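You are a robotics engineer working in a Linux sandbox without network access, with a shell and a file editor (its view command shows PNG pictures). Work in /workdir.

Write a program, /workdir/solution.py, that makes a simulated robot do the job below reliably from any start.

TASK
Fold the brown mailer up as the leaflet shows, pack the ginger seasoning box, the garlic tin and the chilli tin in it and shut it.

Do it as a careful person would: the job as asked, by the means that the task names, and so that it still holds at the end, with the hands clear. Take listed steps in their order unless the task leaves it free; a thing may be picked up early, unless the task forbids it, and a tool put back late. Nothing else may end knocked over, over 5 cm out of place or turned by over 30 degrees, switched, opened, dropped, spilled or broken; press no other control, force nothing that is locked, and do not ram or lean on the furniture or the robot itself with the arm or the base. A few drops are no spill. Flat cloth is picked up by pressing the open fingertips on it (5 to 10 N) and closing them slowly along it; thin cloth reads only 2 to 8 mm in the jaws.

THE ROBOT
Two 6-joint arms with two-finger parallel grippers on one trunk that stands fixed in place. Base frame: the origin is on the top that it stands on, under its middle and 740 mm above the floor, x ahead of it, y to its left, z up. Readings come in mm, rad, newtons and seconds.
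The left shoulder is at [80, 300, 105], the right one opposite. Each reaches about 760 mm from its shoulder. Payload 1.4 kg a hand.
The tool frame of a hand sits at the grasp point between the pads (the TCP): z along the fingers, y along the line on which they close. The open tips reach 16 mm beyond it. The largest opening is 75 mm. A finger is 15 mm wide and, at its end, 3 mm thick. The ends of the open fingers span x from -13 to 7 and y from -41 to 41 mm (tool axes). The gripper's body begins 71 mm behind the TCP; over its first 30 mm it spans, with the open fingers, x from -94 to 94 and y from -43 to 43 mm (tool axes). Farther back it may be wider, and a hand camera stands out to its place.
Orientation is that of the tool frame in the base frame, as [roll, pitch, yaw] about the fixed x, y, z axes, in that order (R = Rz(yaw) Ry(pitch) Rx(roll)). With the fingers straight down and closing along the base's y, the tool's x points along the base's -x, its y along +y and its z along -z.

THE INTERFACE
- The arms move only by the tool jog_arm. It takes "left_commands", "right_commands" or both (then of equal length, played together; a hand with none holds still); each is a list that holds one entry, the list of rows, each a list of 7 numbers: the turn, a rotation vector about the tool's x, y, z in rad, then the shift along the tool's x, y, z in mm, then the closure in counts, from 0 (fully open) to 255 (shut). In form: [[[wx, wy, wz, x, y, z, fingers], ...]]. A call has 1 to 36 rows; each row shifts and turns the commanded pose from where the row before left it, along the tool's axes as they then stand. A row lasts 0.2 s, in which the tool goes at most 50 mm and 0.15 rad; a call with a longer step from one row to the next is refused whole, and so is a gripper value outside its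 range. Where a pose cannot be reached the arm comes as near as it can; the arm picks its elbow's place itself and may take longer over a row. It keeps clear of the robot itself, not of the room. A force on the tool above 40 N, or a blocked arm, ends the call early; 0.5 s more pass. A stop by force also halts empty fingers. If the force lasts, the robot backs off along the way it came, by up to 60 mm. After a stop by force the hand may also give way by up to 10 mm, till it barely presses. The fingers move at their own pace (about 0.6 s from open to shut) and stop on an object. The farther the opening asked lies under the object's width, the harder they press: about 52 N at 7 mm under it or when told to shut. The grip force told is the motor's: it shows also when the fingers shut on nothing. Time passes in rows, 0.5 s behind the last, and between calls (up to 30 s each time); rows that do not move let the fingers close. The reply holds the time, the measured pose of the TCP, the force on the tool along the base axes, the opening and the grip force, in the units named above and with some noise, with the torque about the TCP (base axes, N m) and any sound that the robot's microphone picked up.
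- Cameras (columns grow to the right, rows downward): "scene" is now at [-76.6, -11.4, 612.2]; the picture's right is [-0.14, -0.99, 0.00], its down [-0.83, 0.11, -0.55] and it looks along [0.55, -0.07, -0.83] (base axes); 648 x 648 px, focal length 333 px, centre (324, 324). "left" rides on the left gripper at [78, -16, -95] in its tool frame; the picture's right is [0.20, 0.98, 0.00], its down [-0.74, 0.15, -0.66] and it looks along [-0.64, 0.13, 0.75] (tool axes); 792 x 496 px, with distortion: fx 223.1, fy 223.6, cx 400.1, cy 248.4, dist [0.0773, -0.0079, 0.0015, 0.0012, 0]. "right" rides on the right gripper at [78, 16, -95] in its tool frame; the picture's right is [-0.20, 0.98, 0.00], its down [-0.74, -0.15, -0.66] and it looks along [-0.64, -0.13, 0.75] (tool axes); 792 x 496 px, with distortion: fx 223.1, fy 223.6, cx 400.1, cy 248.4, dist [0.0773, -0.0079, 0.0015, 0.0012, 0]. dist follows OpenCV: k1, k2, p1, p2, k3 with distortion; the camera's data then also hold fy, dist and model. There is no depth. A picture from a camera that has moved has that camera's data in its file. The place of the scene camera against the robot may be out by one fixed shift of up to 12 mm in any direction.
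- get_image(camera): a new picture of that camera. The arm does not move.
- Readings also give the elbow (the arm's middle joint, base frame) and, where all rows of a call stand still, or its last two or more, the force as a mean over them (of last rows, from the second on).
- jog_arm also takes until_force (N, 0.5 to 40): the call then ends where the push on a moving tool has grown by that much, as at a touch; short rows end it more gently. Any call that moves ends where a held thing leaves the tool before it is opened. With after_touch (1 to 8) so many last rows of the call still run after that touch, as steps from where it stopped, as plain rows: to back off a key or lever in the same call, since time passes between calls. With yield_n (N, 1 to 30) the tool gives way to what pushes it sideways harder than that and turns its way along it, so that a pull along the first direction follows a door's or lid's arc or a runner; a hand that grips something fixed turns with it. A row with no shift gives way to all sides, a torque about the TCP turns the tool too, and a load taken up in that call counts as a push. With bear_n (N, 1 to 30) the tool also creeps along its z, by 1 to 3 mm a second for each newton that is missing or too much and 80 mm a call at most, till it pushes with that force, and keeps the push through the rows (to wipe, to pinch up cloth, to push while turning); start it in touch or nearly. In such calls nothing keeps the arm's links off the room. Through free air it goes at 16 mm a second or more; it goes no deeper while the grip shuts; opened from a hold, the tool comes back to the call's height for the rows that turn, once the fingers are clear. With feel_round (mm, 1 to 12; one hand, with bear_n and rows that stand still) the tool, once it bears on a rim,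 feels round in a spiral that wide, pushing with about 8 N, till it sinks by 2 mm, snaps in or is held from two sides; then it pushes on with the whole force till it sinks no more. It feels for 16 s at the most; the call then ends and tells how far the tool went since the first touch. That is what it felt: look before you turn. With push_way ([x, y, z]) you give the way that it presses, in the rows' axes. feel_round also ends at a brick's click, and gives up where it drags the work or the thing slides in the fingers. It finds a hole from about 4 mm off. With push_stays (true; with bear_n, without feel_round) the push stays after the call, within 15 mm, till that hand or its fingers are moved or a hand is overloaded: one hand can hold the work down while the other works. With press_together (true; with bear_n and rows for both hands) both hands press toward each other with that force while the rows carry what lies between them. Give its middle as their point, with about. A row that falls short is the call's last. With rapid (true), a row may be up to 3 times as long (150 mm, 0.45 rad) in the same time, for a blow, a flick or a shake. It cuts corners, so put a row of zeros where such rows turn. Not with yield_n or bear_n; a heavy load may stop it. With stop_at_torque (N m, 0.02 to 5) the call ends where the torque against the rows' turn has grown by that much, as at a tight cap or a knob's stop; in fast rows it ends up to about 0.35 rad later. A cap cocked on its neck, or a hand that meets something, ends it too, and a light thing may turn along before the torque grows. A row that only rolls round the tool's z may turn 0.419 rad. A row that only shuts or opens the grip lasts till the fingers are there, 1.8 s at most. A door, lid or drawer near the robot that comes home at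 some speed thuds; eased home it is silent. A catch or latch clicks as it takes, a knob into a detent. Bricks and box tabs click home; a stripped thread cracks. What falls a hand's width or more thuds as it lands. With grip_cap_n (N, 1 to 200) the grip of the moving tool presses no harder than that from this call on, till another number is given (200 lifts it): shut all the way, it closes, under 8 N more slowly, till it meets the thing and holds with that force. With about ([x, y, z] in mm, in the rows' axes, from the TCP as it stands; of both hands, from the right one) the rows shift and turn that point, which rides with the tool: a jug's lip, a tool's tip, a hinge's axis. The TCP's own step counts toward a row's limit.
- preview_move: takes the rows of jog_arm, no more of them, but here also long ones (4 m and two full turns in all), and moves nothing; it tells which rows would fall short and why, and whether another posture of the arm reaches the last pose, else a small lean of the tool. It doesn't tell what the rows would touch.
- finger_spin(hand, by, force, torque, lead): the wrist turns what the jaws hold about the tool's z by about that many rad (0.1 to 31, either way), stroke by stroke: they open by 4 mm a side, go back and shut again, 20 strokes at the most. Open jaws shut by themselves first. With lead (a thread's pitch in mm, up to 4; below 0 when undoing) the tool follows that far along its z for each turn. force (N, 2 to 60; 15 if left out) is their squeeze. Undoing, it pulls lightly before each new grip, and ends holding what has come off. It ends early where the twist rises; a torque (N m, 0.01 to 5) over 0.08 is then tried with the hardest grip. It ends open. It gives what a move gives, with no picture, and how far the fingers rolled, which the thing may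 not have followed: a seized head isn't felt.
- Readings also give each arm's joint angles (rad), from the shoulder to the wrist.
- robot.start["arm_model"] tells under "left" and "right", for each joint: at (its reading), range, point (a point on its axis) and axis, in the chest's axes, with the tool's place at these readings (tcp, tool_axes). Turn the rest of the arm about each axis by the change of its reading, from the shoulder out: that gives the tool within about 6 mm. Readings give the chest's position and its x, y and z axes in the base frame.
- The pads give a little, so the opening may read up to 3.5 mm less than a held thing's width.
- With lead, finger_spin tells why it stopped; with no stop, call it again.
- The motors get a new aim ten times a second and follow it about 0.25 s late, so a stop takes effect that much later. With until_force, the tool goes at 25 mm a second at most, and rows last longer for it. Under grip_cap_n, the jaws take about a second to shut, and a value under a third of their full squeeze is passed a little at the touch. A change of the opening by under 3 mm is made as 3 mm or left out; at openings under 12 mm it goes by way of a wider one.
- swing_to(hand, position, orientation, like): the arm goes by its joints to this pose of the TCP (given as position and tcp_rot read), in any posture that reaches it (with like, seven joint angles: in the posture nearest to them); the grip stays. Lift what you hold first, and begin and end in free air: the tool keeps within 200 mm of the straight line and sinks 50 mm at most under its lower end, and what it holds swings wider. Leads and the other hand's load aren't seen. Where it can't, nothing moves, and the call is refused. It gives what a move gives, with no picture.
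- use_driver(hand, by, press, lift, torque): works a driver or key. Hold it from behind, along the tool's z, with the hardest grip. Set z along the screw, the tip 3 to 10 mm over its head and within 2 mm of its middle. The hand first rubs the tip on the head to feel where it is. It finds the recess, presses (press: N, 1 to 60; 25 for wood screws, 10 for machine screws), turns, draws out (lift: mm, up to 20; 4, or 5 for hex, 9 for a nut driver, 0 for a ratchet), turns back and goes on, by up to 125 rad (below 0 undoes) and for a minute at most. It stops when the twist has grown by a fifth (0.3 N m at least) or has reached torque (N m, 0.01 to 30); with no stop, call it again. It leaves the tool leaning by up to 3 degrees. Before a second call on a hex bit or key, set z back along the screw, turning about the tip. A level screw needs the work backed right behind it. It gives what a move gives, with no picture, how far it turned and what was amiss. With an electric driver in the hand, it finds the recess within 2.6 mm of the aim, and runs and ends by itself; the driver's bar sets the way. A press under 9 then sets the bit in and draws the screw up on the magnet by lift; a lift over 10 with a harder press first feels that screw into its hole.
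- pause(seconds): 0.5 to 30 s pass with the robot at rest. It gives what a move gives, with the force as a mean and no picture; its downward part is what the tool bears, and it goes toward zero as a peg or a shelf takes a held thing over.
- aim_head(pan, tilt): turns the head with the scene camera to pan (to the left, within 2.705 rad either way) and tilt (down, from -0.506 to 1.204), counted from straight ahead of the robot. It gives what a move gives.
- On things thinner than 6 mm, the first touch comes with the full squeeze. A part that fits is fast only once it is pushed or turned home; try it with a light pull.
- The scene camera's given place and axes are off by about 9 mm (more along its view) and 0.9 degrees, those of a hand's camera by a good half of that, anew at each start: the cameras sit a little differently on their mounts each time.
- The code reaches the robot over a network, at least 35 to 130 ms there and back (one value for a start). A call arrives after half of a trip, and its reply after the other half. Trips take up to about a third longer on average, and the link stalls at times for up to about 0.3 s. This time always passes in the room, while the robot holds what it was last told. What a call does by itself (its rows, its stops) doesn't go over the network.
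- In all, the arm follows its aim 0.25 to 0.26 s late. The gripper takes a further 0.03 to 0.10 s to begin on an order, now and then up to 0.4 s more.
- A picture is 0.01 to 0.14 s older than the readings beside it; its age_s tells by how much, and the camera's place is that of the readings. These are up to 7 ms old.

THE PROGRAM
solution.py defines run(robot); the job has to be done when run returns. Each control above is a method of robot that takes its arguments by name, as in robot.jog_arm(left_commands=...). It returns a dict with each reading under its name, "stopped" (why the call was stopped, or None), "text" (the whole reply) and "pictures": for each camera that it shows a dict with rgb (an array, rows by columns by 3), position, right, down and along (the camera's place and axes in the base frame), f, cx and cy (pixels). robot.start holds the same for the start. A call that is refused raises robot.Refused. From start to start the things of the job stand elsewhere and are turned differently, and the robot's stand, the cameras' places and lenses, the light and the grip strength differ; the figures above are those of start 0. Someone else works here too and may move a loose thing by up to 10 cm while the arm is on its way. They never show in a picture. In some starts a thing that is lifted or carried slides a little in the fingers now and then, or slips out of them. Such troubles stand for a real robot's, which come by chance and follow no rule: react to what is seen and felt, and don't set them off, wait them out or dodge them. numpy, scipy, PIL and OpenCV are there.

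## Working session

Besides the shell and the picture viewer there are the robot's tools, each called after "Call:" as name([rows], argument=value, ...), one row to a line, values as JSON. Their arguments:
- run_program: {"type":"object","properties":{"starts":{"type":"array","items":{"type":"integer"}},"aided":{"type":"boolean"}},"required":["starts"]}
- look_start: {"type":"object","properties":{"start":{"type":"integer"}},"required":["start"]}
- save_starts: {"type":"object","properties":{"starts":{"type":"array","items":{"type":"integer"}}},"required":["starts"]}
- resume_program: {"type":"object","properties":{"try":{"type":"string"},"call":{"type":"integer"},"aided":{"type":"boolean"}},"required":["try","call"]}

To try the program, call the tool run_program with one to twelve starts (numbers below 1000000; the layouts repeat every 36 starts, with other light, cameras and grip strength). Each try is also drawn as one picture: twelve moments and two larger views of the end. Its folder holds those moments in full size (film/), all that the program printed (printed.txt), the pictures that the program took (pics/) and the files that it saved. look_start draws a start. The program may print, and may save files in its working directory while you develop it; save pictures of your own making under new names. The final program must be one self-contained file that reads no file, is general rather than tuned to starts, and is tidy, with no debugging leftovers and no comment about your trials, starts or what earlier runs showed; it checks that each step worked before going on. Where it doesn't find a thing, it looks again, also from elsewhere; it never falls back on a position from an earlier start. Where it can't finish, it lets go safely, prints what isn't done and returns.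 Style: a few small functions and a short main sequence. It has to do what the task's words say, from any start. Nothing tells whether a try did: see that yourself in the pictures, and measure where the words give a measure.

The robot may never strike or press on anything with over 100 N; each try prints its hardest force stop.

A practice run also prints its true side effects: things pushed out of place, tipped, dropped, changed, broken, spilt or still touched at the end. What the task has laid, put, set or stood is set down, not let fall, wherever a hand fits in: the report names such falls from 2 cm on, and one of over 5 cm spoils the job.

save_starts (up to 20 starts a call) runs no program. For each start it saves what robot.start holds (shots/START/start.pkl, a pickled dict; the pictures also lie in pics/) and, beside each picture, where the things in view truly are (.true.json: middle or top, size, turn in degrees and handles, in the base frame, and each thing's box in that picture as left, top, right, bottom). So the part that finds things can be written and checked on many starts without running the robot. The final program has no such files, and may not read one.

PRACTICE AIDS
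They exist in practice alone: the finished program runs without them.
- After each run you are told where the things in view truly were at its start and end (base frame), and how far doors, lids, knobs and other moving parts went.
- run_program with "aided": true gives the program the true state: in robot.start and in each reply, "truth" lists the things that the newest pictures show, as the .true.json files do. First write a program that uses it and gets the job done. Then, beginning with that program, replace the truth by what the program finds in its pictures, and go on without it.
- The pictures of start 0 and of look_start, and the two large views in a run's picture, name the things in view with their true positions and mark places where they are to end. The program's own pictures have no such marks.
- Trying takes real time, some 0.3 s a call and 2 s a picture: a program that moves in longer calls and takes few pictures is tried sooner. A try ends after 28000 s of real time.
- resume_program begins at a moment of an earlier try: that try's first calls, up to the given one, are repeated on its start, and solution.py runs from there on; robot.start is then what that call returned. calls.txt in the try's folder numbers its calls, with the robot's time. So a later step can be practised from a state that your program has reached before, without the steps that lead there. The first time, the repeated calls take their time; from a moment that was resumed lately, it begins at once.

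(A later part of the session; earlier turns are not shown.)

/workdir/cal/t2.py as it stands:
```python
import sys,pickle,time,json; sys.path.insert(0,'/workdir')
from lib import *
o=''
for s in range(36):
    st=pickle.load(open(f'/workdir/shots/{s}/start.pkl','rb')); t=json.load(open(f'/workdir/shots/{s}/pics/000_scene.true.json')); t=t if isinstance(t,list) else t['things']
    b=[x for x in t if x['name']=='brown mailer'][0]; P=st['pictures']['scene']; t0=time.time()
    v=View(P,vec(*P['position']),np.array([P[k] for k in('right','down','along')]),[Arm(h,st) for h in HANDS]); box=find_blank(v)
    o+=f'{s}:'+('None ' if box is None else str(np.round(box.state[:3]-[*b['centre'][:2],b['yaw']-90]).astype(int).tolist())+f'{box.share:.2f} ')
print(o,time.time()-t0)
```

```bash
cd /workdir; for f in src/a_*.py src/b_*.py src/c_*.py; do echo "=== $f"; cat $f; done
```

```text
=== src/a_geometry.py
"""Folds a roll-end mailer from its flat blank, packs three goods in it and shuts it."""
import cv2
import numpy as np
from scipy.ndimage import map_coordinates
from scipy.spatial.transform import Rotation

# ---------------------------------------------------------------- geometry

X, Y, Z = np.eye(3)
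HANDS = ('left', 'right')
SIDE = {'left': 1, 'right': -1}
OTHER = {'left': 'right', 'right': 'left'}


class Failed(Exception):
    """A step did not work and the job cannot go on."""


def vec(*a):
    return np.array(a, float)


def unit(v):
    return v / (np.linalg.norm(v, axis=-1, keepdims=True) + 1e-12)


def rot(v):
    return cv2.Rodrigues(np.asarray(v, float))[0]


def turn(axis, degrees):
    return rot(axis * np.radians(degrees))


def log(R):
    return Rotation.from_matrix(R).as_rotvec()


def heading(degrees):
    return turn(Z, degrees)[:, 0]


def frame(z, x):
    """Tool axes with the fingers along z and the camera side toward x."""
    z = unit(z)
    y = unit(np.cross(z, x))
    return np.column_stack([np.cross(y, z), y, z])


def solve(residuals, x, scales, robust=slice(None)):
    """Gauss-Newton steps; residuals beyond the scale of a step count for little."""
    for scale in scales:
        r = residuals(x)
        J = np.stack([(residuals(x + d * 1e-3) - r) / 1e-3 for d in np.eye(len(x))], 1)
        w = np.ones(len(r))
        w[robust] = 1 / (1 + (r[robust] / scale) ** 2)
        x = x - np.linalg.solve(J.T @ (J * w[:, None]), J.T @ (w * r))
    return x


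=== src/b_arm.py
# ---------------------------------------------------------------- the arms

Q_LOW = vec(-2.58, -1.535, 0.035, -1.535, 0.035, -2.059)
Q_HIGH = vec(3.01, 2.059, 3.054, 1.535, 3.106, 2.059)
WRIST = vec(-44, 0, -166.3)
UPPER, FORE, FORE_BEND, LINK = 264.0, np.hypot(245, 60), np.arctan2(60, 245), 74.0
FRICTION = np.radians([0.12, 0.2, 0.15, 0.45, 0.55, 0.55])
STIFFNESS = vec(250, 330, 330, 16, 15, 9) * 1000
SAG = 0.2
# Expected size of an arm's errors: joint zeros (deg), tool place at the start (mm), camera mount (mm, deg).
ARM_ERROR = vec(0.8, 0.8, 0.8, 4, 4, 4, 2.5, 2.5, 2.5, 4, 4, 4, 0.6, 0.6, 0.6)


def base_of(hand):
    return vec(60, 300 * SIDE[hand], 105)


def ik(hand, p, R):
    """Joint angles for a tool pose, and the least room to a limit (rad; below 0: out of reach)."""
    w = p + R @ WRIST - base_of(hand)
    yaw = np.arctan2(w[1], w[0])
    out, across = vec(np.cos(yaw), np.sin(yaw), 0), vec(-np.sin(yaw), np.cos(yaw), 0)
    z = R[:, 2]
    pitch = np.arctan2(-z[2], z @ out)
    link = out * np.cos(pitch) - Z * np.sin(pitch)
    a, b = (w - LINK * link) @ out - 20, (w - LINK * link)[2]
    r = np.hypot(a, b)
    bend = np.arccos(np.clip((r * r - UPPER ** 2 - FORE ** 2) / (2 * UPPER * FORE), -1, 1))
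    q2 = np.arctan2(a, b) - np.arctan2(FORE * np.sin(bend), UPPER + FORE * np.cos(bend))
    q3 = bend + FORE_BEND
    q4 = (pitch - q2 - q3 + 1.5 * np.pi) % (2 * np.pi) - np.pi
    x0 = np.cross(across, link)
    roll = np.arctan2(R[:, 0] @ np.cross(z, x0), R[:, 0] @ x0)
    s = -SIDE[hand]
    q = vec(s * yaw, q2, q3, q4, np.pi / 2 - s * np.arcsin(np.clip(z @ across, -1, 1)), s * roll)
    return q, min((q - Q_LOW).min(), (Q_HIGH - q).min(), (UPPER + FORE - 8 - r) / 50)


def fk(hand, q):
    """Tool pose for joint angles, and the places of shoulder, elbow and the two wrist joints."""
    s = -SIDE[hand]
    R = rot(Z * s * q[0])
    shoulder = base_of(hand) + R @ X * 20
    R = R @ rot(Y * q[1])
    elbow = shoulder + R @ Z * UPPER
    R = R @ rot(Y * (q[2] - np.pi / 2))
    pitch = elbow + R @ vec(245, 0, 60)
    R = R @ rot(Y * q[3])
    wrist = pitch + R @ X * LINK
    R = R @ rot(-Z * s * (q[4] - np.pi / 2)) @ rot(X * s * q[5]) @ rot(Y * np.pi / 2)
    return wrist - R @ WRIST, R, (shoulder, elbow, pitch, wrist)


class Arm:
    """One arm: its readings, what it was last told, and how its true pose differs from the readings."""

    def __init__(self, hand, start):
        self.hand = hand
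        self.read(start)
        self.first = self.q
        self.set_error(np.zeros(15))
        self.forget_aim()
        self.opening = 75.0 if self.gap > 73 else self.gap
        picture = start['pictures'][hand]
        p, R = self.told
        self.mount = (R.T @ (vec(*picture['position']) - p),
                      np.array([picture[k] for k in ('right', 'down', 'along')]) @ R)

    def read(self, reply):
        self.gap = reply[self.hand + '_finger_gap']
        self.force = vec(*reply[self.hand + '_wrist_force'])
        self.reading = (vec(*reply[self.hand + '_position']),
                        Rotation.from_euler('xyz', reply[self.hand + '_tcp_rot']).as_matrix())
        self.q = ik(self.hand, *self.reading)[0]

    def set_error(self, error):
        self.error = error
        self.zero = np.radians(error[:6])
        self.shift = (fk(self.hand, self.first)[0] - fk(self.hand, self.first + self.zero)[0]
                      + error[6:9] - 2.5 * Z)

    def forget_aim(self):
        self.told, self.aim = self.reading, self.q
        self.lead, self.trim = np.zeros(6), np.zeros(6)

    def pose(self, q=None):
        p, R, _ = fk(self.hand, (self.q if q is None else q) + self.zero)
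        return p + self.shift, R

    @property
    def goal(self):
        return (*self.pose(self.aim), self.opening)

    def joints(self, p, R):
        q, room = ik(self.hand, p - self.shift, R)
        q = q - self.zero
        return q, min((q - Q_LOW).min(), (Q_HIGH - q).min(), room + 0.1)

    def pressing(self, goal, force, point):
        """What to ask of the soft joints so that the hand stays at a goal while it pushes at a point."""
        p, R, opening = goal
        q, lever = self.joints(p, R)[0], R.T @ (point - p)
        moved = np.array([a + A @ lever for a, A in map(self.pose, q + 1e-4 * np.eye(6))])
        p, R = self.pose(q + (moved - point) @ force * 1e4 / STIFFNESS)
        return p + SAG * force[2] * Z, R, opening

    def camera_in_tool(self):
        return self.mount[0] + self.error[9:12], self.mount[1] @ rot(np.radians(self.error[12:]))

    def camera(self, q=None):
        """Place of the hand camera and its axes (rows: right, down, along)."""
        (p, R), (place, axes) = self.pose(q), self.camera_in_tool()
        return p + R @ place, axes @ R.T

    def row(self, q, opening):
        """The jog row to the joint angles q, led by the friction of each joint."""
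        self.lead = np.clip(self.lead + 4 * (q - self.aim), -FRICTION, FRICTION)
        (p0, R0), (p, R, _) = self.told, fk(self.hand, q + self.lead + self.trim)
        spin, shift = log(R0.T @ R), R0.T @ (p - p0)
        step = np.r_[spin, shift] / max(1, np.linalg.norm(spin) / 0.148, np.linalg.norm(shift) / 49)
        self.told, self.aim, self.opening = (p0 + R0 @ step[3:], R0 @ rot(step[:3])), q, opening
        return [*map(float, step), int(round(np.clip(255 * (1 - opening / 75), 0, 255)))]

    def balls(self):
        """Spheres (middle, radius) that hold the arm down to the gripper's body."""
        shoulder, elbow, pitch, wrist = fk(self.hand, self.q)[2]
        p, R = self.pose()
        chain = [shoulder * vec(1, 1, 0), shoulder, elbow, pitch, wrist, p + R @ vec(-44, 0, -75)]
        return [(a + (b - a) * s, 48) for a, b in zip(chain, chain[1:]) for s in np.linspace(0, 1, 9)]


=== src/c_box.py
# ---------------------------------------------------------------- the mailer
# Flat coordinates in mm: u toward the front wall, v along it, origin in the middle of the base.

CARD = 3.0


def mirrored(half):
    return half + [(u, -v) for u, v in half[::-1]]


def make_panels():
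    """Each panel as (parent, point on its crease, way from the crease to its free edge, outline)."""
    panels = {
        'base': (None, (0, 0), (1, 0), mirrored([(56.5, 98.3), (-56.5, 98.3)])),
        'front': ('base', (56.5, 0), (1, 0),
                  mirrored([(110, 3), (113, 8), (120, 10), (120, 96.3), (56.5, 96.3)])),
        'back': ('base', (-56.5, 0), (-1, 0), mirrored([(-56.5, 96.3), (-119.5, 96.3)])),
        'lid': ('back', (-119.5, 0), (-1, 0), mirrored([(-119.5, 87.4), (-230, 87.4)])),
        'tuck': ('lid', (-230, 0), (-1, 0), mirrored([(-230, 82.7), (-264, 82.7), (-280, 78), (-287, 63)])),
    }
    ear = [(59.6, 95), (118, 95), (116.3, 123), (102, 148.2), (62.5, 148.2), (59.6, 146)]
    wing = [(-122.7, 87.4), (-128.5, 106), (-136, 116), (-152.4, 130.8), (-170, 141.7), (-204.6, 141.7),
            (-224, 87.4)]
    edge = [(51, 230.4), (41.7, 230.4), (39.7, 233.1), (19.9, 233.1), (17.9, 230.4)]
    for s, name in ((1, '+'), (-1, '-')):
        parts = {
            'front ear': ('front', 95, ear),
            'back ear': ('back', 95, [(-u, v) for u, v in ear]),
            'outer': ('base', 98.3, [(58.1, 98.3), (58.1, 161.3), (-58.1, 161.3), (-58.1, 98.3)]),
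            'top': ('outer' + name, 161.3, [(54.2, 161.3), (54.2, 168.2), (-54.2, 168.2), (-54.2, 161.3)]),
            'inner': ('top' + name, 168.2,
                      [(54.2, 168.2)] + edge + [(-u, v) for u, v in edge[::-1]] + [(-54.2, 168.2)]),
            'wing': ('lid', 87.4, wing)}
        for part, (parent, crease, outline) in parts.items():
            panels[part + name] = (parent, (0, s * crease), (0, s), [(u, s * v) for u, v in outline])
    return {name: (parent, vec(*point, CARD / 2), vec(*way, 0), np.array(outline, float))
            for name, (parent, point, way, outline) in panels.items()}


PANELS = make_panels()
NAMES = list(PANELS)
SLOTS = [np.array([(u - 11.8, v - 2.6), (u + 11.8, v - 2.6), (u + 11.8, v + 2.6), (u - 11.8, v + 2.6)])
         for u in (-29.9, 29.9) for v in (-92.4, 92.4)]


def panel_map():
    """The index of the panel at each mm of the flat blank, from (-300, -250) on; -1 where there is none."""
    labels = np.full((450, 500), -1, np.int32)
    for label, outline in [*enumerate(p[3] for p in PANELS.values()), *((-1, slot) for slot in SLOTS)]:
        cv2.fillPoly(labels, [np.int32((outline[:, ::-1] + (250, 300)) * 16)], label, shift=4)
    return labels


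def edge_points():
    """Points along all edges: place, tangent, outward normal, panel, and whether the edge is a crease."""
    rows = []
    for index, outline, hole in [*((i, p[3], 1) for i, p in enumerate(PANELS.values())),
                                 *((0, slot, -1) for slot in SLOTS)]:
        _, point, way, _ = PANELS[NAMES[index]]
        ahead = np.roll(outline, -1, 0)
        sense = hole * np.sign(np.sum(outline[:, 0] * ahead[:, 1] - outline[:, 1] * ahead[:, 0]))
        for a, b in zip(outline, ahead):
            length = np.linalg.norm(b - a)
            t = (b - a) / max(length, 1e-6)
            n = sense * vec(t[1], -t[0])
            count = int(length / (5 if hole > 0 else 3))
            for s in (np.arange(count) + 0.5) / max(count, 1):
                p = a + (b - a) * s
                crease = index > 0 and abs((p - point[:2]) @ way[:2]) < 0.1
                child = hole > 0 and any(parent == NAMES[index] and abs((p - q[:2]) @ w[:2]) < 2
                                         for parent, q, w, _ in PANELS.values())
                if not child:
                    rows.append([*p, CARD / 2, *t, 0, *n, 0, index, crease])
    rows = np.array(rows)
    return rows[:, :3], rows[:, 3:6], rows[:, 6:9], rows[:, 9].astype(int), rows[:, 10] > 0


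LABELS = panel_map()
EDGE_PLACE, EDGE_TANGENT, EDGE_NORMAL, EDGE_PANEL, EDGE_CREASE = edge_points()


class Box:
    """The mailer's state: x, y, heading of its front and the angle of each crease (mm, degrees)."""

    def __init__(self, x, y, front):
        self.state = np.r_[x, y, front, np.zeros(len(NAMES) - 1)]

    def __getitem__(self, name):
        return self.state[2 + NAMES.index(name)]

    def __setitem__(self, name, angle):
        self.state[2 + NAMES.index(name)] = angle

    @property
    def middle(self):
        return vec(*self.state[:2], 0)

    def bent(self, angles):
        """A copy with some creases at other angles."""
        other = Box(0, 0, 0)
        other.state = self.state.copy()
        for name, angle in angles.items():
            other[name] = angle
        return other

    def at(self, u, v, z, panel='base'):
        """Where a point of the flat blank now is; z is 0 on a panel's outer face."""
        R, t = (part[NAMES.index(panel)] for part in panel_poses(self.state))
        return t + R @ vec(u, v, z)

    def way(self, u, v, z, panel='base'):
        return unit(self.at(u, v, z, panel) - self.at(0, 0, 0, panel))


def panel_poses(state):
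    """Rotation and shift of each panel from flat coordinates into the base frame."""
    Rs, ts = [turn(Z, state[2])], [vec(*state[:2], 0)]
    for (parent, point, way, _), angle in zip(list(PANELS.values())[1:], state[3:]):
        i, R = NAMES.index(parent), turn(vec(way[1], -way[0], 0), angle)
        Rs.append(Rs[i] @ R)
        ts.append(ts[i] + Rs[i] @ (point - R @ point))
    return np.array(Rs), np.array(ts)


def card_along(poses, origin, points, skip):
    """For rays from origin through points, the share of the way at which they first meet card."""
    Rs, ts = poses
    o = np.einsum('pji,pj->pi', Rs, origin - ts)
    d = np.einsum('pji,nj->npi', Rs, points - origin)
    s = (CARD / 2 - o[:, 2]) / np.where(abs(d[..., 2]) < 1e-9, 1e-9, d[..., 2])
    cell = np.clip(o[:, :2] + d[..., :2] * s[..., None] + (300.5, 250.5), 0, (449, 499)).astype(int)
    index = np.arange(len(Rs))
    hit = (LABELS[cell[..., 0], cell[..., 1]] == index) & (s > 0) & (index != skip[:, None])
    return np.where(hit, s, np.inf).min(1)
```

```bash
cd /workdir; for f in src/d_*.py src/e_*.py; do echo "=== $f"; cat $f; done
```

```text
=== src/d_view.py
# ---------------------------------------------------------------- seeing

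FINGER = np.array([(8, -1, 18), (8, 5, 18), (-15, -1, 10), (9, 1, -70), (9, 28, -70), (9, 27, -50),
                   (-70, 1, -55), (-70, 27, -55)], float)
BODY = np.array([(x, y, z) for x in (-90, 8) for y in (-50, 50) for z in (-110, -60)], float)
MAST = [(vec(-z / 4, 0, z), 55 if z < 40 else 30) for z in range(0, 400, 25)]


class View:
    """A picture with its camera's pose, and a mask of what the robot itself hides in it."""

    def __init__(self, picture, place, axes, arms=()):
        self.rgb, self.place, self.axes = picture['rgb'], place, axes
        self.f = vec(picture['f'], picture.get('fy', picture['f']))
        self.centre = vec(picture['cx'], picture['cy'])
        self.lens = picture.get('dist', np.zeros(5))
        smooth = cv2.GaussianBlur(self.rgb.astype(np.float32), (0, 0), 0.7)
        self.light = np.log(smooth.sum(2) + 30)
        brown = smooth[..., 0] - smooth[..., 2]
        self.brown = brown / max(np.percentile(brown, 95), 25)
        self.hidden = np.zeros(self.rgb.shape[:2], np.uint8)
        self.hide(MAST + [ball for arm in arms for ball in arm.balls()], arms)

    def project(self, points, place=None, axes=None):
        local = (points - (self.place if place is None else place)) @ (self.axes if axes is None else axes).T
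        x, y = (local[..., i] / np.maximum(local[..., 2], 1e-3) for i in (0, 1))
        k1, k2, p1, p2, _ = self.lens
        r2 = np.minimum(x * x + y * y, 5.0)
        k = 1 + k1 * r2 + k2 * r2 * r2
        return np.stack([x * k + 2 * p1 * x * y + p2 * (r2 + 2 * x * x),
                         y * k + p1 * (r2 + 2 * y * y) + 2 * p2 * x * y], -1).clip(-9, 9) * self.f + self.centre

    def hide(self, balls, arms):
        shapes = [middle + radius * unit(np.array([(x, y, z) for x in (-1, 0, 1) for y in (-1, 0, 1)
                                                   for z in (-1, 0, 1)], float))
                  for middle, radius in balls if np.linalg.norm(middle - self.place) > 150]
        for arm in arms:
            p, R = arm.pose()
            shapes += [p + part @ R.T for part in
                       (BODY, *((FINGER + Y * arm.gap / 2) * (1, s, 1) for s in (1, -1)))]
        for corners in shapes:
            if ((corners - self.place) @ self.axes[2]).min() > 5:
                cv2.fillConvexPoly(self.hidden, cv2.convexHull(np.int32(self.project(corners))), 1)
        self.hidden = cv2.dilate(self.hidden, np.ones((7, 7)))

    def shows(self, points, pixels):
        inside = ((pixels > 3) & (pixels < vec(*self.hidden.shape[::-1]) - 4)).all(-1)
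        return (inside & ((points - self.place) @ self.axes[2] > 20)
                & (self.sample(self.hidden, pixels, 0) == 0))

    @staticmethod
    def sample(image, pixels, order=1):
        return map_coordinates(image, [pixels[..., 1], pixels[..., 0]], order=order, mode='nearest')


def outline(view, state, chosen=slice(None)):
    """The box's visible edges in a view: panel, flat place, pixel, outward normal, and card behind or not."""
    poses = Rs, ts = panel_poses(state)
    panel, crease = EDGE_PANEL[chosen], EDGE_CREASE[chosen]
    R = Rs[panel]
    place, tangent, normal = (np.einsum('nij,nj->ni', R, a[chosen])
                              for a in (EDGE_PLACE, EDGE_TANGENT, EDGE_NORMAL))
    place += ts[panel]
    sight = unit(view.place - place)
    facing, side = (sight * R[:, :, 2]).sum(1), (sight * normal).sum(1)
    flat = EDGE_PLACE[chosen] - Z * (CARD / 2 * np.sign(facing * side))[:, None]
    edge = np.einsum('nij,nj->ni', R, flat) + ts[panel]
    across = unit(np.cross(tangent, sight))
    across *= np.sign((across * normal).sum(1, keepdims=True) + 1e-9)
    pixel = view.project(edge)
    along = unit(view.project(edge + 0.5 * tangent) - pixel)[:, ::-1] * (1, -1)
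    along *= np.sign(((view.project(edge + 0.5 * across) - pixel) * along).sum(1, keepdims=True) + 1e-9)
    distance = np.linalg.norm(view.place - place, axis=1)
    beyond = card_along(poses, view.place, edge + 2.5 * across, panel)
    seen = (view.shows(edge, pixel) & ((card_along(poses, view.place, edge - across, panel) - 1) * distance > -4)
            & (abs(beyond - 1) * distance > 6) & (abs((tangent * sight).sum(1)) < 0.95)
            & (~crease | (state[2 + panel] > 30)))
    return panel[seen], flat[seen], pixel[seen], along[seen], np.isfinite(beyond)[seen]


def edge_strength(view, pixel, normal, on_card, reach):
    """How much the picture looks like an edge of the card at each step along the normals."""
    steps = np.arange(-reach - 1, reach + 1.01, 0.5)
    at = pixel[:, None] + steps[:, None] * normal[:, None]
    brown, light = view.sample(view.brown, at), view.sample(view.light, at)
    strength = np.where(on_card[:, None], 2 * abs(light[:, :-4] - light[:, 4:]), brown[:, :-4] - brown[:, 4:])
    return steps[2:-2], strength * (view.sample(view.hidden, at[:, 2:-2], 0) == 0)


def match_edges(view, state, reach):
    """Visible edge points with the pixel at which the picture shows them, and how many were looked for."""
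    panel, flat, pixel, normal, on_card = outline(view, state)
    steps, strength = edge_strength(view, pixel, normal, on_card, reach)
    best = np.clip((strength * np.exp(-0.8 * (steps / reach) ** 2)).argmax(1), 1, len(steps) - 2)
    a, b, c = (strength[np.arange(len(best)), best + k] for k in (-1, 0, 1))
    offset = steps[best] + 0.5 * np.clip(0.5 * (a - c) / (a - 2 * b + c - 1e-6), -1, 1)
    found = b > 0.12
    return panel[found], flat[found], (pixel + offset[:, None] * normal)[found], normal[found], len(found)


def fit(views, state, spread, camera_spread, reaches):
    """Fits the box's state and each camera's pose to the edges in the views.

    The spreads tell how far each may be off. Gives the state and the share of edge points that match."""
    free = np.flatnonzero(spread)
    poses = [(view.place, view.axes) for view in views]
    scale = np.r_[spread[free], np.tile(np.repeat(camera_spread, 3), len(views))]
    x, start = np.zeros(len(scale)), state.copy()

    def unpack(x):
        now = start.copy()
        now[free] += x[:len(free)]
        return now, [(place + d[:3], axes @ rot(np.radians(d[3:])))
                     for (place, axes), d in zip(poses, x[len(free):].reshape(-1, 6))]

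    def residuals(x):
        now, cameras = unpack(x)
        Rs, ts = panel_poses(now)
        return np.concatenate([x / scale] + [
            0.5 * ((view.project(np.einsum('nij,nj->ni', Rs[panel], flat) + ts[panel], *camera) - pixel)
                   * normal).sum(1)
            for view, camera, (panel, flat, pixel, normal, _) in zip(views, cameras, matches)])

    for reach in reaches:
        matches = [match_edges(view, state, reach) for view in views]
        x = solve(residuals, x, (reach / 4, max(reach / 12, 0.3)), slice(len(x), None))
        state, cameras = unpack(x)
        for view, camera in zip(views, cameras):
            view.place, view.axes = camera
    good = np.sum(abs(residuals(x)[len(x):]) < 0.6)
    return state, good / max(sum(m[4] for m in matches), 1), good


def table_map(view, height, step=5.0):
    """The picture laid on a level plane: the points, their colours and whether each is in sight."""
    x, y = np.meshgrid(np.arange(-200, 620, step), np.arange(-700, 760, step), indexing='ij')
    points = np.dstack([x, y, 0 * x + height])
    pixels = view.project(points)
    colours = cv2.remap(view.rgb, *np.float32(pixels).transpose(2, 0, 1), cv2.INTER_LINEAR)
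    return points, np.float32(colours), view.shows(points, pixels)


def warmth(colours):
    return (colours[..., 0] - colours[..., 2]) / (colours.sum(-1) + 20)


def best_placing(evidence, points, shape, headings):
    """Lays a shape (a square mask about its origin) over a map: best score, place and heading."""
    found, middle = [], (len(shape) - 1) / 2
    for degrees in headings:
        turned = cv2.warpAffine(shape, cv2.getRotationMatrix2D((middle, middle), degrees, 1), shape.shape)
        ring = cv2.dilate(turned, np.ones((9, 9))) - turned
        kernel = turned / turned.sum() - ring / ring.sum()
        score = cv2.filter2D(evidence, -1, kernel, borderType=cv2.BORDER_CONSTANT)
        found.append((score.max(), *points.reshape(-1, 3)[score.argmax(), :2], degrees))
    return max(found)


def find_blank(view):
    """The flat blank in a picture of the scene camera, or None."""
    points, colours, seen = table_map(view, CARD)
    warm = warmth(colours)
    warm -= np.median(warm[seen & (abs(points[..., 0] - 150) < 150)].clip(max=np.percentile(warm[seen], 40)))
    shape = np.float32(np.pad(LABELS >= 0, ((25, 176), (75, 76)))[::5, ::5])
    evidence = np.float32((np.clip(warm / 0.15, 0, 1) - 0.5) * seen)
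    _, *placing = best_placing(evidence, points, shape, range(-180, 180, 4))
    box = Box(*placing)
    box.state, share, _ = fit([view], box.state, np.r_[60, 60, 20, np.zeros(16)], (9, 0.9), (10, 6, 4, 3))
    return box if share > 0.6 else None


def find_table_edge(view):
    """The x of the table's front edge, where its grey gives way to the warmer floor."""
    points, colours, seen = table_map(view, 0, 2.0)
    warm = np.where(seen & (abs(points[..., 1] + 30) < 420), warmth(colours), np.nan)
    rows = np.flatnonzero(abs(points[:, 0, 0] - 400) < 130)
    steps = [np.nanmedian(warm[i + 1:i + 6].mean(0) - warm[i - 5:i].mean(0)) for i in rows]
    return points[rows[np.nanargmax(steps)], 0, 0]


=== src/e_rig.py
# ---------------------------------------------------------------- moving

TIP = 16.0
OPEN, SHUT = 75.0, 0.0


def lean(toward, degrees, camera):
    """Tool axes: fingers down with the camera on the given side, then leant to point toward a way."""
    return turn(unit(np.cross(toward, Z)), degrees) @ frame(-Z, camera)


def tip_at(point, R, opening, finger=0):
    """The goal that puts one fingertip (+1, -1: on that side of the tool's y; 0: their middle) at a point."""
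    return point - R @ vec(0, finger * opening / 2, TIP), R, opening


class Rig:
    """The robot, moved in true poses."""

    def __init__(self, robot):
        self.robot = robot
        self.arms = {hand: Arm(hand, robot.start) for hand in HANDS}
        self.sightings = []

    def take(self, reply):
        for arm in self.arms.values():
            arm.read(reply)
        return reply

    def play(self, plans, hold=0, **options):
        """Runs each hand's list of (joint angles, opening). Gives why it ended early, or None."""
        count = max(map(len, plans.values())) + hold
        for first in range(0, count, 36):
            rows = {hand + '_commands': [[self.arms[hand].row(*plan[min(i, len(plan) - 1)])
                                          for i in range(first, min(first + 36, count))]]
                    for hand, plan in plans.items()}
            reply = self.take(self.robot.jog_arm(**rows, **options))
            if reply['stopped'] or 'out of reach' in reply['text']:
                for hand in plans:
                    self.arms[hand].forget_aim()
                return reply['stopped'] or 'out of reach'
        return None

    def move(self, paths, pace=30, **options):
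        """Takes each hand through its goals (place, axes, opening) in straight lines, pace mm to a row."""
        plans = {hand: [] for hand in paths}
        last = {hand: self.arms[hand].goal for hand in paths}
        for goals in zip(*paths.values()):
            steps = {hand: (p - last[hand][0], log(last[hand][1].T @ R), opening - last[hand][2])
                     for hand, (p, R, opening) in zip(paths, goals)}
            count = 1 + int(max(max(np.linalg.norm(shift), 330 * np.linalg.norm(spin), abs(change) / 2)
                                for shift, spin, change in steps.values()) / pace)
            for hand, (shift, spin, change) in steps.items():
                p, R, opening = last[hand]
                for s in np.arange(1, count + 1) / count:
                    q, room = self.arms[hand].joints(p + shift * s, R @ rot(spin * s))
                    if room < 0:
                        raise Failed(f'the {hand} arm cannot reach {np.round(p + shift * s)}')
                    plans[hand].append((q, opening + change * s))
            last = dict(zip(paths, goals))
        return self.play(plans, **options)

    def swing(self, goals, floor=60):
        """Takes each hand to its goal by its joints, with the tool no lower than floor on the way."""
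        plans = {}
        for hand, (p, R, opening) in goals.items():
            arm = self.arms[hand]
            q, room = arm.joints(p, R)
            if room < 0:
                raise Failed(f'the {hand} arm cannot reach {np.round(p)}')
            arm.trim = arm.trim / 2
            low = min(floor, p[2], arm.goal[0][2])
            plans[hand], last = [], arm.goal
            fine = [arm.pose(arm.aim + (q - arm.aim) * s) for s in np.linspace(0, 1, 150)]
            for place, axes in fine:
                place[2] = max(place[2], low)
            for (place, axes), (ahead, then) in zip(fine, fine[1:]):
                if np.linalg.norm(ahead - last[0]) > 40 or np.linalg.norm(log(then.T @ last[1])) > 0.115:
                    plans[hand].append((arm.joints(place, axes)[0], opening))
                    last = place, axes
            plans[hand].append((q, opening))
        return self.play(plans, hold=1)

    def reach(self, hand, goals, tolerance, pace=30):
        """Moves a hand through free air, and pushes its joints the last bit to their aim."""
        arm = self.arms[hand]
        self.move({hand: goals}, pace, hold=2)
        for _ in range(3):
            (p, R), (aim, axes, _) = arm.pose(), arm.goal
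            if np.linalg.norm(p - aim + TIP * (R - axes)[:, 2]) < tolerance:
                break
            arm.trim = np.clip(arm.trim + 0.8 * (arm.aim - arm.q), -0.03, 0.03)
            self.play({hand: [(arm.aim, arm.opening)]}, hold=1)

    def view(self, camera):
        picture = self.robot.get_image(camera=camera)['pictures'][camera]
        if camera in HANDS:
            return View(picture, *self.arms[camera].camera(), self.arms.values())
        axes = np.array([picture[k] for k in ('right', 'down', 'along')])
        return View(picture, vec(*picture['position']), axes, self.arms.values())

    def aim_head(self, point):
        self.take(self.robot.aim_head(pan=float(np.arctan2(point[1], point[0] + 100)), tilt=float(
            np.clip(np.arctan2(610, np.hypot(point[0] + 80, point[1])), 0, 1.2))))

    def park(self, *hands):
        self.swing({hand: (vec(300, 300 * SIDE[hand], 300), lean(X, 45, -X), OPEN) for hand in hands}, 150)


# ---------------------------------------------------------------- calibrating

def survey_poses(arm, box, count):
    """Poses with widely differing wrist angles from which the hand camera sees the blank."""
    random, found = np.random.default_rng(0), []
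    for _ in range(4000):
        p = box.middle + random.uniform((-90, -160, 80), (120, 160, 190))
        R = lean(heading(random.uniform(0, 360)), random.uniform(0, 48), heading(random.uniform(0, 360)))
        q, room = arm.joints(p, R)
        place, axes = arm.camera(q)
        wrist = p + R @ WRIST
        if (room > 0.2 and q[1] > -0.2 and axes[2, 2] < -0.5 and wrist[1] * SIDE[arm.hand] > -60
                and min(np.hypot(*point[:2]) for point in (p, place, wrist)) > 160
                and np.hypot(*(wrist - base_of(arm.hand))[:2]) > 170
                and np.linalg.norm(place - axes[2] * place[2] / axes[2, 2] - box.middle) < 110):
            found.append((q, (p, R, OPEN)))
    chosen = found[:1]
    while found and len(chosen) < count:
        chosen.append(max(found, key=lambda a: min(np.linalg.norm(a[0] - b[0]) for b in chosen)))
    return [goal for _, goal in sorted(chosen, key=lambda a: a[0][5])]


def adjust(rig, box):
    """Fits both arms' errors and the blank's place to where the hand cameras found themselves."""
    places = 1 + max(sighting[0] for sighting in rig.sightings)

    def residuals(x):
        for arm, error in zip(rig.arms.values(), x[:30].reshape(2, 15)):
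            arm.set_error(error)
        parts = [x[:30] / np.tile(ARM_ERROR, 2)]
        for index, hand, q, state, place, axes in rig.sightings:
            shift = x[30 + 3 * index:][:3]
            middle, R = vec(*state[:2], 0), turn(Z, shift[2])
            p, A = rig.arms[hand].camera(q)
            parts += [(middle + R @ (place - middle) + vec(*shift[:2], 0) - p) / 0.9,
                      np.degrees(log(A.T @ axes @ R.T)) / 0.3]
        return np.concatenate(parts + [x[30:] / 50])

    x = solve(residuals, np.zeros(30 + 3 * places), (100, 10, 4, 2, 2), slice(30, None))
    box.state[:3] = rig.sightings[-1][3][:3] + x[-3:]
    return np.median(abs(residuals(x)[30:]))


def calibrate(rig, box, hands, count=7):
    """Looks at the flat blank from several poses of each hand, to learn the arms' errors and its place."""
    index = 1 + max((sighting[0] for sighting in rig.sightings), default=-1)
    for hand in hands:
        before = len(rig.sightings)
        for goal in survey_poses(rig.arms[hand], box, count):
            rig.swing({hand: goal}, 80)
            view = rig.view(hand)
            _, share, matched = fit([view], box.state, np.zeros(19), (20, 5), (30, 25, 15, 15, 8, 4, 2.5))
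            if share > 0.6 and matched > 80:
                rig.sightings.append((index, hand, rig.arms[hand].q, box.state.copy(), view.place, view.axes))
        rig.park(hand)
        if len(rig.sightings) < before + count // 2:
            raise Failed(f'the {hand} camera does not see the blank well enough')
    return adjust(rig, box)
```

```bash
cd /workdir; for f in src/f_*.py src/z_*.py spy.py /tmp/t2.py tools/build.py; do echo "=== $f"; cat $f; done
```

```text
=== src/f_skills.py
# ---------------------------------------------------------------- handling
# At the folding place the front wall faces the robot, so v grows toward the right hand.

WALL = 63.5
SIGN = {'left': '-', 'right': '+'}


def backed(goal, by, way=None):
    """The same goal, drawn back along the fingers (or shifted along a way)."""
    p, R, opening = goal
    return p + by * (-R[:, 2] if way is None else way), R, opening


def room_for(arm, goals):
    return min(arm.joints(p, R)[1] for p, R, _ in goals)


def corner(R):
    """How far the middle of a leaning fingertip lies above its lower corner."""
    return 7 * abs(R[2, 0]) * Z


def outward(box, hand, degrees=0):
    """The level way from the box to a hand's side, or turned from there toward the front."""
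    a = np.radians(degrees)
    return box.way(np.sin(a), -SIDE[hand] * np.cos(a), 0)


def stand_by(rig, box, *hands):
    """Takes hands to the side, where they are clear of the box and their cameras see it."""
    goals = {}
    for hand in hands:
        out = outward(box, hand, 45)
        place = box.middle + vec(-40, 270 * SIDE[hand], 170)
        goals[hand] = np.where(Y, SIDE[hand] * max(abs(place[1]), 250), place), lean(-out, 10, out), OPEN
    rig.swing(goals, 120)


def hold(rig, hand, box, u, v, tilt, opening=SHUT, swivel=0):
    """Presses the base down with the fingertips, the hand leaning off to its own side."""
    arm, out = rig.arms[hand], outward(box, hand, swivel)
    R, point = lean(-out, tilt, out), box.at(u, -SIDE[hand] * v, CARD)
    goal = tip_at(point + corner(R), R, opening)
    rig.swing({hand: backed(backed(goal, 60), 60, Z)})
    rig.reach(hand, [backed(goal, 50, Z), backed(goal, 5, Z)], 3)
    rig.move({hand: [goal, arm.pressing(goal, -18 * Z, point)]}, 5)
    return goal


def let_go(rig, hand, goal):
    rig.move({hand: [backed(goal, 3, Z)]}, 8)
    rig.move({hand: [backed(goal, 50, Z), backed(backed(goal, 70), 70, Z)]})


def lever(rig, hand, box, panel, along, R, lean_in):
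    """One fingertip presses into the crease, the other shuts on the flap's edge, and the hand leans in."""
    arm, (_, point, flat, _) = rig.arms[hand], PANELS[panel]
    way = box.way(*flat)
    pivot = box.at(*(point - 2 * flat)[:2] + along * abs(flat[1::-1]), CARD)
    inner = -np.sign(R[:, 1] @ way)

    def on_pivot(angle, opening, up=0):
        return tip_at(pivot + corner(R) + up * Z, turn(np.cross(way, Z), angle) @ R, opening, inner)

    def pressing(angle, gap, opening):
        return *arm.pressing(on_pivot(angle, gap), -18 * Z, pivot)[:2], opening

    wide = min(WALL * np.cos(np.radians(box[panel])) + 10, OPEN)
    rig.swing({hand: on_pivot(-2, wide, 70)})
    rig.reach(hand, [on_pivot(-2, wide, 4)], 1.5)
    rig.move({hand: [on_pivot(-2, wide), pressing(-2, wide, wide)]}, 5)
    rig.play({hand: [(arm.aim, SHUT)]}, hold=4, grip_cap_n=22)
    gap = arm.gap
    lean_in *= gap > 15
    rig.move({hand: [pressing(a, gap, SHUT) for a in np.linspace(0, lean_in, 6)[1:]]}, 20)
    arm.opening = wide = min(gap + 12, OPEN)
    rig.move({hand: [on_pivot(lean_in, wide, 3), on_pivot(lean_in / 2, OPEN, 12), on_pivot(0, OPEN, 80)]},
             grip_cap_n=200)


def fold_back(rig, box):
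    """The left hand forks the overhanging lid and lifts it; then it grips it and bears the back wall down."""
    arm, inward = rig.arms['left'], box.way(0, 1, 0)

    def fork(back, lid, opening, clear=0, v=-86, push=0, press=0):
        state = box.bent({'back': back, 'lid': lid})
        up, along = state.way(0, 0, 1, 'lid'), state.way(1, 0, 0, 'lid')
        point = state.at(-146, v, -clear, 'lid')
        R = frame(inward + along * np.interp(back, (0, 100), (0, 0.5))
                  + up * np.interp(back, (0, 105, 160), (-0.36, 0, 0.45)), along)
        return arm.pressing(tip_at(point, R, opening, -np.sign(R[:, 1] @ up)), push * up - press * Z, point)

    holder = hold(rig, 'right', box, 25, 25, 45, swivel=45)
    start = box['back']
    rig.swing({'left': backed(fork(start, 0, 70, 14, -185), 60, Z)})
    rig.move({'left': [fork(start, 0, 70, 14, -185), fork(start, 0, 70, 14)]}, 20)
    rig.move({'left': [fork(a, 5, np.interp(a, (0, 100), (70, 20)), push=a / 45)
                       for a in np.linspace(start, 105, 9)]}, 22)
    rig.move({'left': [fork(112, -12, SHUT, push=3)]}, 5, hold=4, grip_cap_n=25)
    rig.move({'left': [fork(124, -22, SHUT, push=4)]}, 10)
    rig.move({'left': [fork(124, -22, SHUT, push=2.5, press=4)]}, 10)
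    let_go(rig, 'right', holder)
    stand_by(rig, box, 'right')
    rig.move({'left': [fork(back, -20, SHUT, push=1.5, press=4) for back in (134, 144)]}, 10, hold=1)
    rig.move({'left': [fork(back, lid, SHUT) for back, lid in ((125, -12), (105, -5), (88, 0))]}, 20)
    rig.move({'left': [fork(88, 0, 50, 25), fork(88, 0, 50, 25, -190)]}, grip_cap_n=200)


def fold_front(rig, box):
    """With the base held, a fingertip pushes the front wall over until it nearly lies on the base."""
    holder = hold(rig, 'right', box, -20, 62, 32)
    out = outward(box, 'left')
    R = lean(-out, 32, out)

    def on_wall(angle, push=0):
        state = box.bent({'front': angle})
        point = state.at(106, -62, -4, 'front')
        return rig.arms['left'].pressing(tip_at(point + corner(R), R, SHUT), push * state.way(0, 0, 1, 'front'), point)

    start = box['front'] - 25
    rig.swing({'left': backed(on_wall(start), 80, Z)})
    rig.move({'left': [on_wall(a, a / 50) for a in np.linspace(start, 143, 8)]}, 18, hold=1)
    rig.move({'left': [on_wall(a) for a in np.linspace(130, 60, 5)] + [backed(on_wall(60), 80, Z)]})
    let_go(rig, 'right', holder)


def fold_ear(rig, box, hand, wall):
    """A fingertip sweeps an ear in and well past square."""
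    arm, s, ear = rig.arms[hand], -SIDE[hand], wall + ' ear' + SIGN[hand]
    ahead, tilt, last = (1, 48, 0) if wall == 'front' else (-1, 56, 40)

    def path(first):
        def on_ear(angle, off=0, push=0):
            state = box.bent({ear: angle, wall: box[wall] + 6})
            out = outward(box, hand, np.interp(angle, (40, 140), (first, last)))
            R = lean(-out, tilt, np.cross(out, Z) * s)
            point = state.at(ahead * 80, s * 137, -6 - off, ear)
            return arm.pressing(tip_at(point, R, SHUT), push * state.way(0, 0, 1, ear), point)

        start = min(box[ear], 90)
        return ([backed(on_ear(start, 18), 70), on_ear(start, 18)]
                + [on_ear(a, push=a / 100) for a in np.linspace(start, 142, 8)]
                + [on_ear(a) for a in (115, 90, 60)] + [backed(on_ear(60), 70)])

    goals = max(map(path, (0, 10, 20, 30)), key=lambda goals: min(room_for(arm, goals), 0.1))
    rig.swing({hand: goals[0]})
    rig.move({hand: goals[1:10]}, 18, hold=1)
    rig.move({hand: goals[10:]})


def roll_side(rig, box, hand):
    """A finger gets under a side flap, raises it and sweeps it over; the jaws then squeeze it home."""
    s, arm = -SIDE[hand], rig.arms[hand]
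    out = outward(box, hand)

    def at(v, h, tilt, opening=SHUT, push=(0, 0)):
        R = turn(np.cross(-out, Z), tilt) @ lean(box.way(-1, 0, 0), 30, box.way(1, 0, 0))
        point = box.at(0, s * v, h)
        goal = tip_at(point + corner(R), R, opening, -np.sign(R[:, 1] @ out))
        return arm.pressing(goal, -push[0] * out - push[1] * Z, point)

    rig.swing({hand: at(250, 70, 50)})
    rig.reach(hand, [at(250, 5, 50)], 2)
    rig.move({hand: [at(212, 5, 50)]}, 12)
    rig.move({hand: [at(98 + 100 * np.cos(a), 100 * np.sin(a), 50, push=(np.sin(a), 0))
                     for a in np.radians((12, 25, 38, 50))]
              + [at(135, 88, 45, push=(1, 0)), at(100, 88, 40, push=(1.5, 0)), at(70, 84, 30, push=(2, 1)),
                 at(52, 72, 20, push=(1, 2))]}, 18)
    rig.move({hand: [at(52, 70, 12, OPEN, (0, 2))]}, 10, hold=1)
    rig.move({hand: [at(55, 50, 6, 70, (0, 2)), at(62, 34, 3, 58, (-1, 2)), at(72, 22, 0, 42, (-2, 1))]}, 10)
    rig.move({hand: [at(89, 18, 0, 12)]}, 6)
    rig.play({hand: [(arm.aim, SHUT)]}, hold=5)
    rig.say('squeezed')
    rig.move({hand: [at(78, 18, 0, 35), at(78, 100, 0, 35)]}, 15)
=== src/z_dev.py

def I(v): return '('+','.join(str(int(round(x))) for x in v)+')'
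=== spy.py
"""Development harness: logs every call, keeps pictures with their arm states, checkpoints."""
import os, sys, pickle, time, traceback, copy
import lib
from lib import *
np.set_printoptions(precision=1,suppress=True,linewidth=220)
import re
_m=re.search(r'start(\d+)',os.getcwd()); START=int(_m.group(1)) if _m else -1
def I(v): return '('+','.join(str(int(round(x))) for x in v)+')'
TN={'front wall':'front','back wall':'back','lid':'lid','tuck flap':'tuck'}
for s,n in(('right','+'),('left','-')):
    TN.update({s+' front ear':'front ear'+n,s+' back ear':'back ear'+n,s+' outer wall':'outer'+n,s+' wall top':'top'+n,s+' inner wall':'inner'+n,s+' lid wing':'wing'+n,s+' wing':'wing'+n})
SH={n:(''.join(w[0] for w in n.rstrip('+-').split()) if 'ear' in n else n.rstrip('+-')[:2])+(n[-1] if n[-1] in '+-' else '') for n in NAMES}
class Spy:
    def __init__(s,robot):
        s.robot=robot; s.start=robot.start; s.Refused=robot.Refused; s.n=0; s.truth={}; s.fresh=set(); s.raw=open('raw.pkl','ab'); s.rig=None; s.clock=0; s.f=open('log.txt','a'); s.note(s.start); s.t0=time.time()
    def note(s,r):
        if r.get('truth') is not None:
            s.fresh={TN.get(t['name'].replace('brown mailer ','')) for t in r['truth']}
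            for t in r['truth']: s.truth[t['name'].replace('brown mailer ','')]=t
        s.clock=r.get('clock',s.clock)
    def __getattr__(s,name):
        def call(**k):
            r=getattr(s.robot,name)(**k); s.n+=1; s.note(r)
            pickle.dump((s.n,name,k,{a:b for a,b in r.items() if a!='pictures'},{h:(a.told,a.aim) for h,a in s.rig.arms.items()} if s.rig else None),s.raw); s.raw.flush()
            extra=[l[:150] for l in r['text'].split('\n') if l and not l.startswith(('clock','left_','right_','chest','head pan')) and 'joints allow' not in l and 'stops so far' not in l and 'as much as was asked' not in l and 'picture' not in l.lower()[:40] and not l.startswith('stopped in')]
            if extra and name!='get_image': s.log('   TEXT',extra)
            return r
        return call
    def log(s,*a): print(*a,file=s.f,flush=True)
    def true_state(s):
        b=s.truth.get('brown mailer'); st=np.zeros(19)
        if b: st[:3]=*b['centre'][:2],b['yaw']-90
        for n,t in s.truth.items():
            if n in TN and 'now' in t: st[2+NAMES.index(TN[n])]=t['now']
        return st
    def ang(s):
        b=s.truth.get('brown mailer')
        if not b: return ''
        return f"T{I(b['centre'])}{(b['yaw']-90)%360:.0f}"+(f" t{b['tilt']}" if b['tilt'] else '')+' '+show(s.true_state(),s.fresh)
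def show(st,fresh=NAMES): return ' '.join(f"{SH[n]}{'=' if n in fresh else '?'}{a:.0f}" for n,a in zip(NAMES[1:],st[3:]) if abs(a)>1.4)
class DRig(Rig):
    tag=''; loud=True
    def play(s,plans,**k):
        goal={h:s.arms[h].pose(p[-1][0])[0] for h,p in plans.items()}
        r=Rig.play(s,plans,**k)
        if s.loud or r:
            o=f"#{s.robot.n} {s.tag}"
            for h in plans:
                a=s.arms[h]; p,R=a.pose(); o+=f" {h[0].upper()}{I(p+R[:,2]*TIP)} e{I(p-goal[h])} F{I(a.force)} g{a.gap:.0f}"
            s.robot.log(o,'STOP '+r[:60] if r else '','|',s.robot.ang())
        return r
    def view(s,camera):
        v=Rig.view(s,camera); os.makedirs('v',exist_ok=True)
        w=copy.copy(v); w.light=w.brown=None; w.rgb=cv2.imencode('.png',v.rgb)[1]; w.hidden=cv2.imencode('.png',v.hidden)[1]
        w.truth=s.robot.true_state(); w.all=dict(s.robot.truth); w.camera=camera; w.tag=s.tag; w.arms=copy.deepcopy(s.arms); w.box=copy.deepcopy(getattr(s,'box',None))
        pickle.dump(w,open(f'v/{s.robot.n:04d}.pkl','wb'))
        return v
    def say(s,*a): s.robot.log(f'#{s.robot.n} t={s.robot.clock:.0f}',*a,'|',s.robot.ang())
    def mark(s,name):
        d={k:v for k,v in s.__dict__.items() if k!='robot'}
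        pickle.dump((d,s.robot.n,s.robot.truth),open(f'mark_{name}.pkl','wb')); s.say('MARK',name)
def load_view(f):
    w=pickle.load(open(f,'rb')); hid=cv2.imdecode(w.hidden,0)
    v=View(dict(rgb=cv2.imdecode(w.rgb,1),f=w.f[0],fy=w.f[1],cx=w.centre[0],cy=w.centre[1],dist=w.lens),w.place,w.axes,w.arms.values())
    for k in('truth','all','camera','tag','arms','box'): setattr(v,k,getattr(w,k))
    return v
def begin(robot,mark=None):
    spy=Spy(robot)
    if mark:
        d,n,truth=pickle.load(open(mark,'rb')); rig=DRig.__new__(DRig); rig.__dict__.update(d); rig.robot=spy; spy.n=n; spy.truth={**truth,**spy.truth}
    else: rig=DRig(spy)
    spy.rig=rig
    return rig
def guarded(f):
    def run(robot):
        try: f(robot)
        except Exception: print(traceback.format_exc()[-700:])
    return run
def draw(view,state,k=1,mask=.0):
    im=(view.rgb*(1-mask*view.hidden[...,None])).astype(np.uint8); im=cv2.resize(im,None,fx=k,fy=k,interpolation=cv2.INTER_CUBIC)
    if state is not None:
        _,_,px,_,oc=outline(view,state)
        for p,o in zip(px,oc): cv2.circle(im,tuple(np.int32(((p+.5)*k-.5)*16).tolist()),14,(0,80,255) if o else (255,0,0),-1,cv2.LINE_AA,4)
    return im
=== /tmp/t2.py
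import sys,time; sys.path.insert(0,'/workdir/sim')
from replica import *
A={'front':74,'back':72}; Rig.say=lambda *a:0
for h in HANDS:
    for w in('front','back'): print(h,w,end=' '); kin(lambda r,b:fold_ear(r,b,h,w),A)
    print(h,'roll',end=' ');  kin(lambda r,b:roll_side(r,b,h),A)
t=time.time(); sim,rig,box=fresh(0,0,(295,0,180),{'front':110,'inner+':55,'inner-':55},edge=385); rig.loud=False
try:
    stand_by(rig,box,*HANDS); fold_back(rig,box); look(rig,box); rig.say('back',sim.hi[:3].round()); stand_by(rig,box,'left')
    fold_front(rig,box); rig.say('front',sim.hi[:3].round()); stand_by(rig,box,*HANDS); n0=len(sim.film)
    for h in HANDS:
        look(rig,box); g=hold(rig,OTHER[h],box,0,30,35)
        for w in('front','back'):
            look(rig,box); fold_ear(rig,box,h,w); rig.say(h,w,sim.hi[NAMES.index(w+' ear'+SIGN[h])-1].round())
        let_go(rig,OTHER[h],g); stand_by(rig,box,*HANDS)
    n0=len(sim.film); look(rig,box); g=hold(rig,'left',box,0,40,35); rig.loud=True; roll_side(rig,box,'right')
except Failed as e: print(e)
print(time.time()-t)
n=len(sim.film); sim.sheet(np.linspace(n0+60,n-1,16).astype(int),views=[dict(az=180,el=25,span=300,centre=(295,-90,70))])
=== tools/build.py
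import glob
open('/workdir/lib.py','w').write(''.join(open(f).read() for f in sorted(glob.glob('/workdir/src/*.py'))))
```

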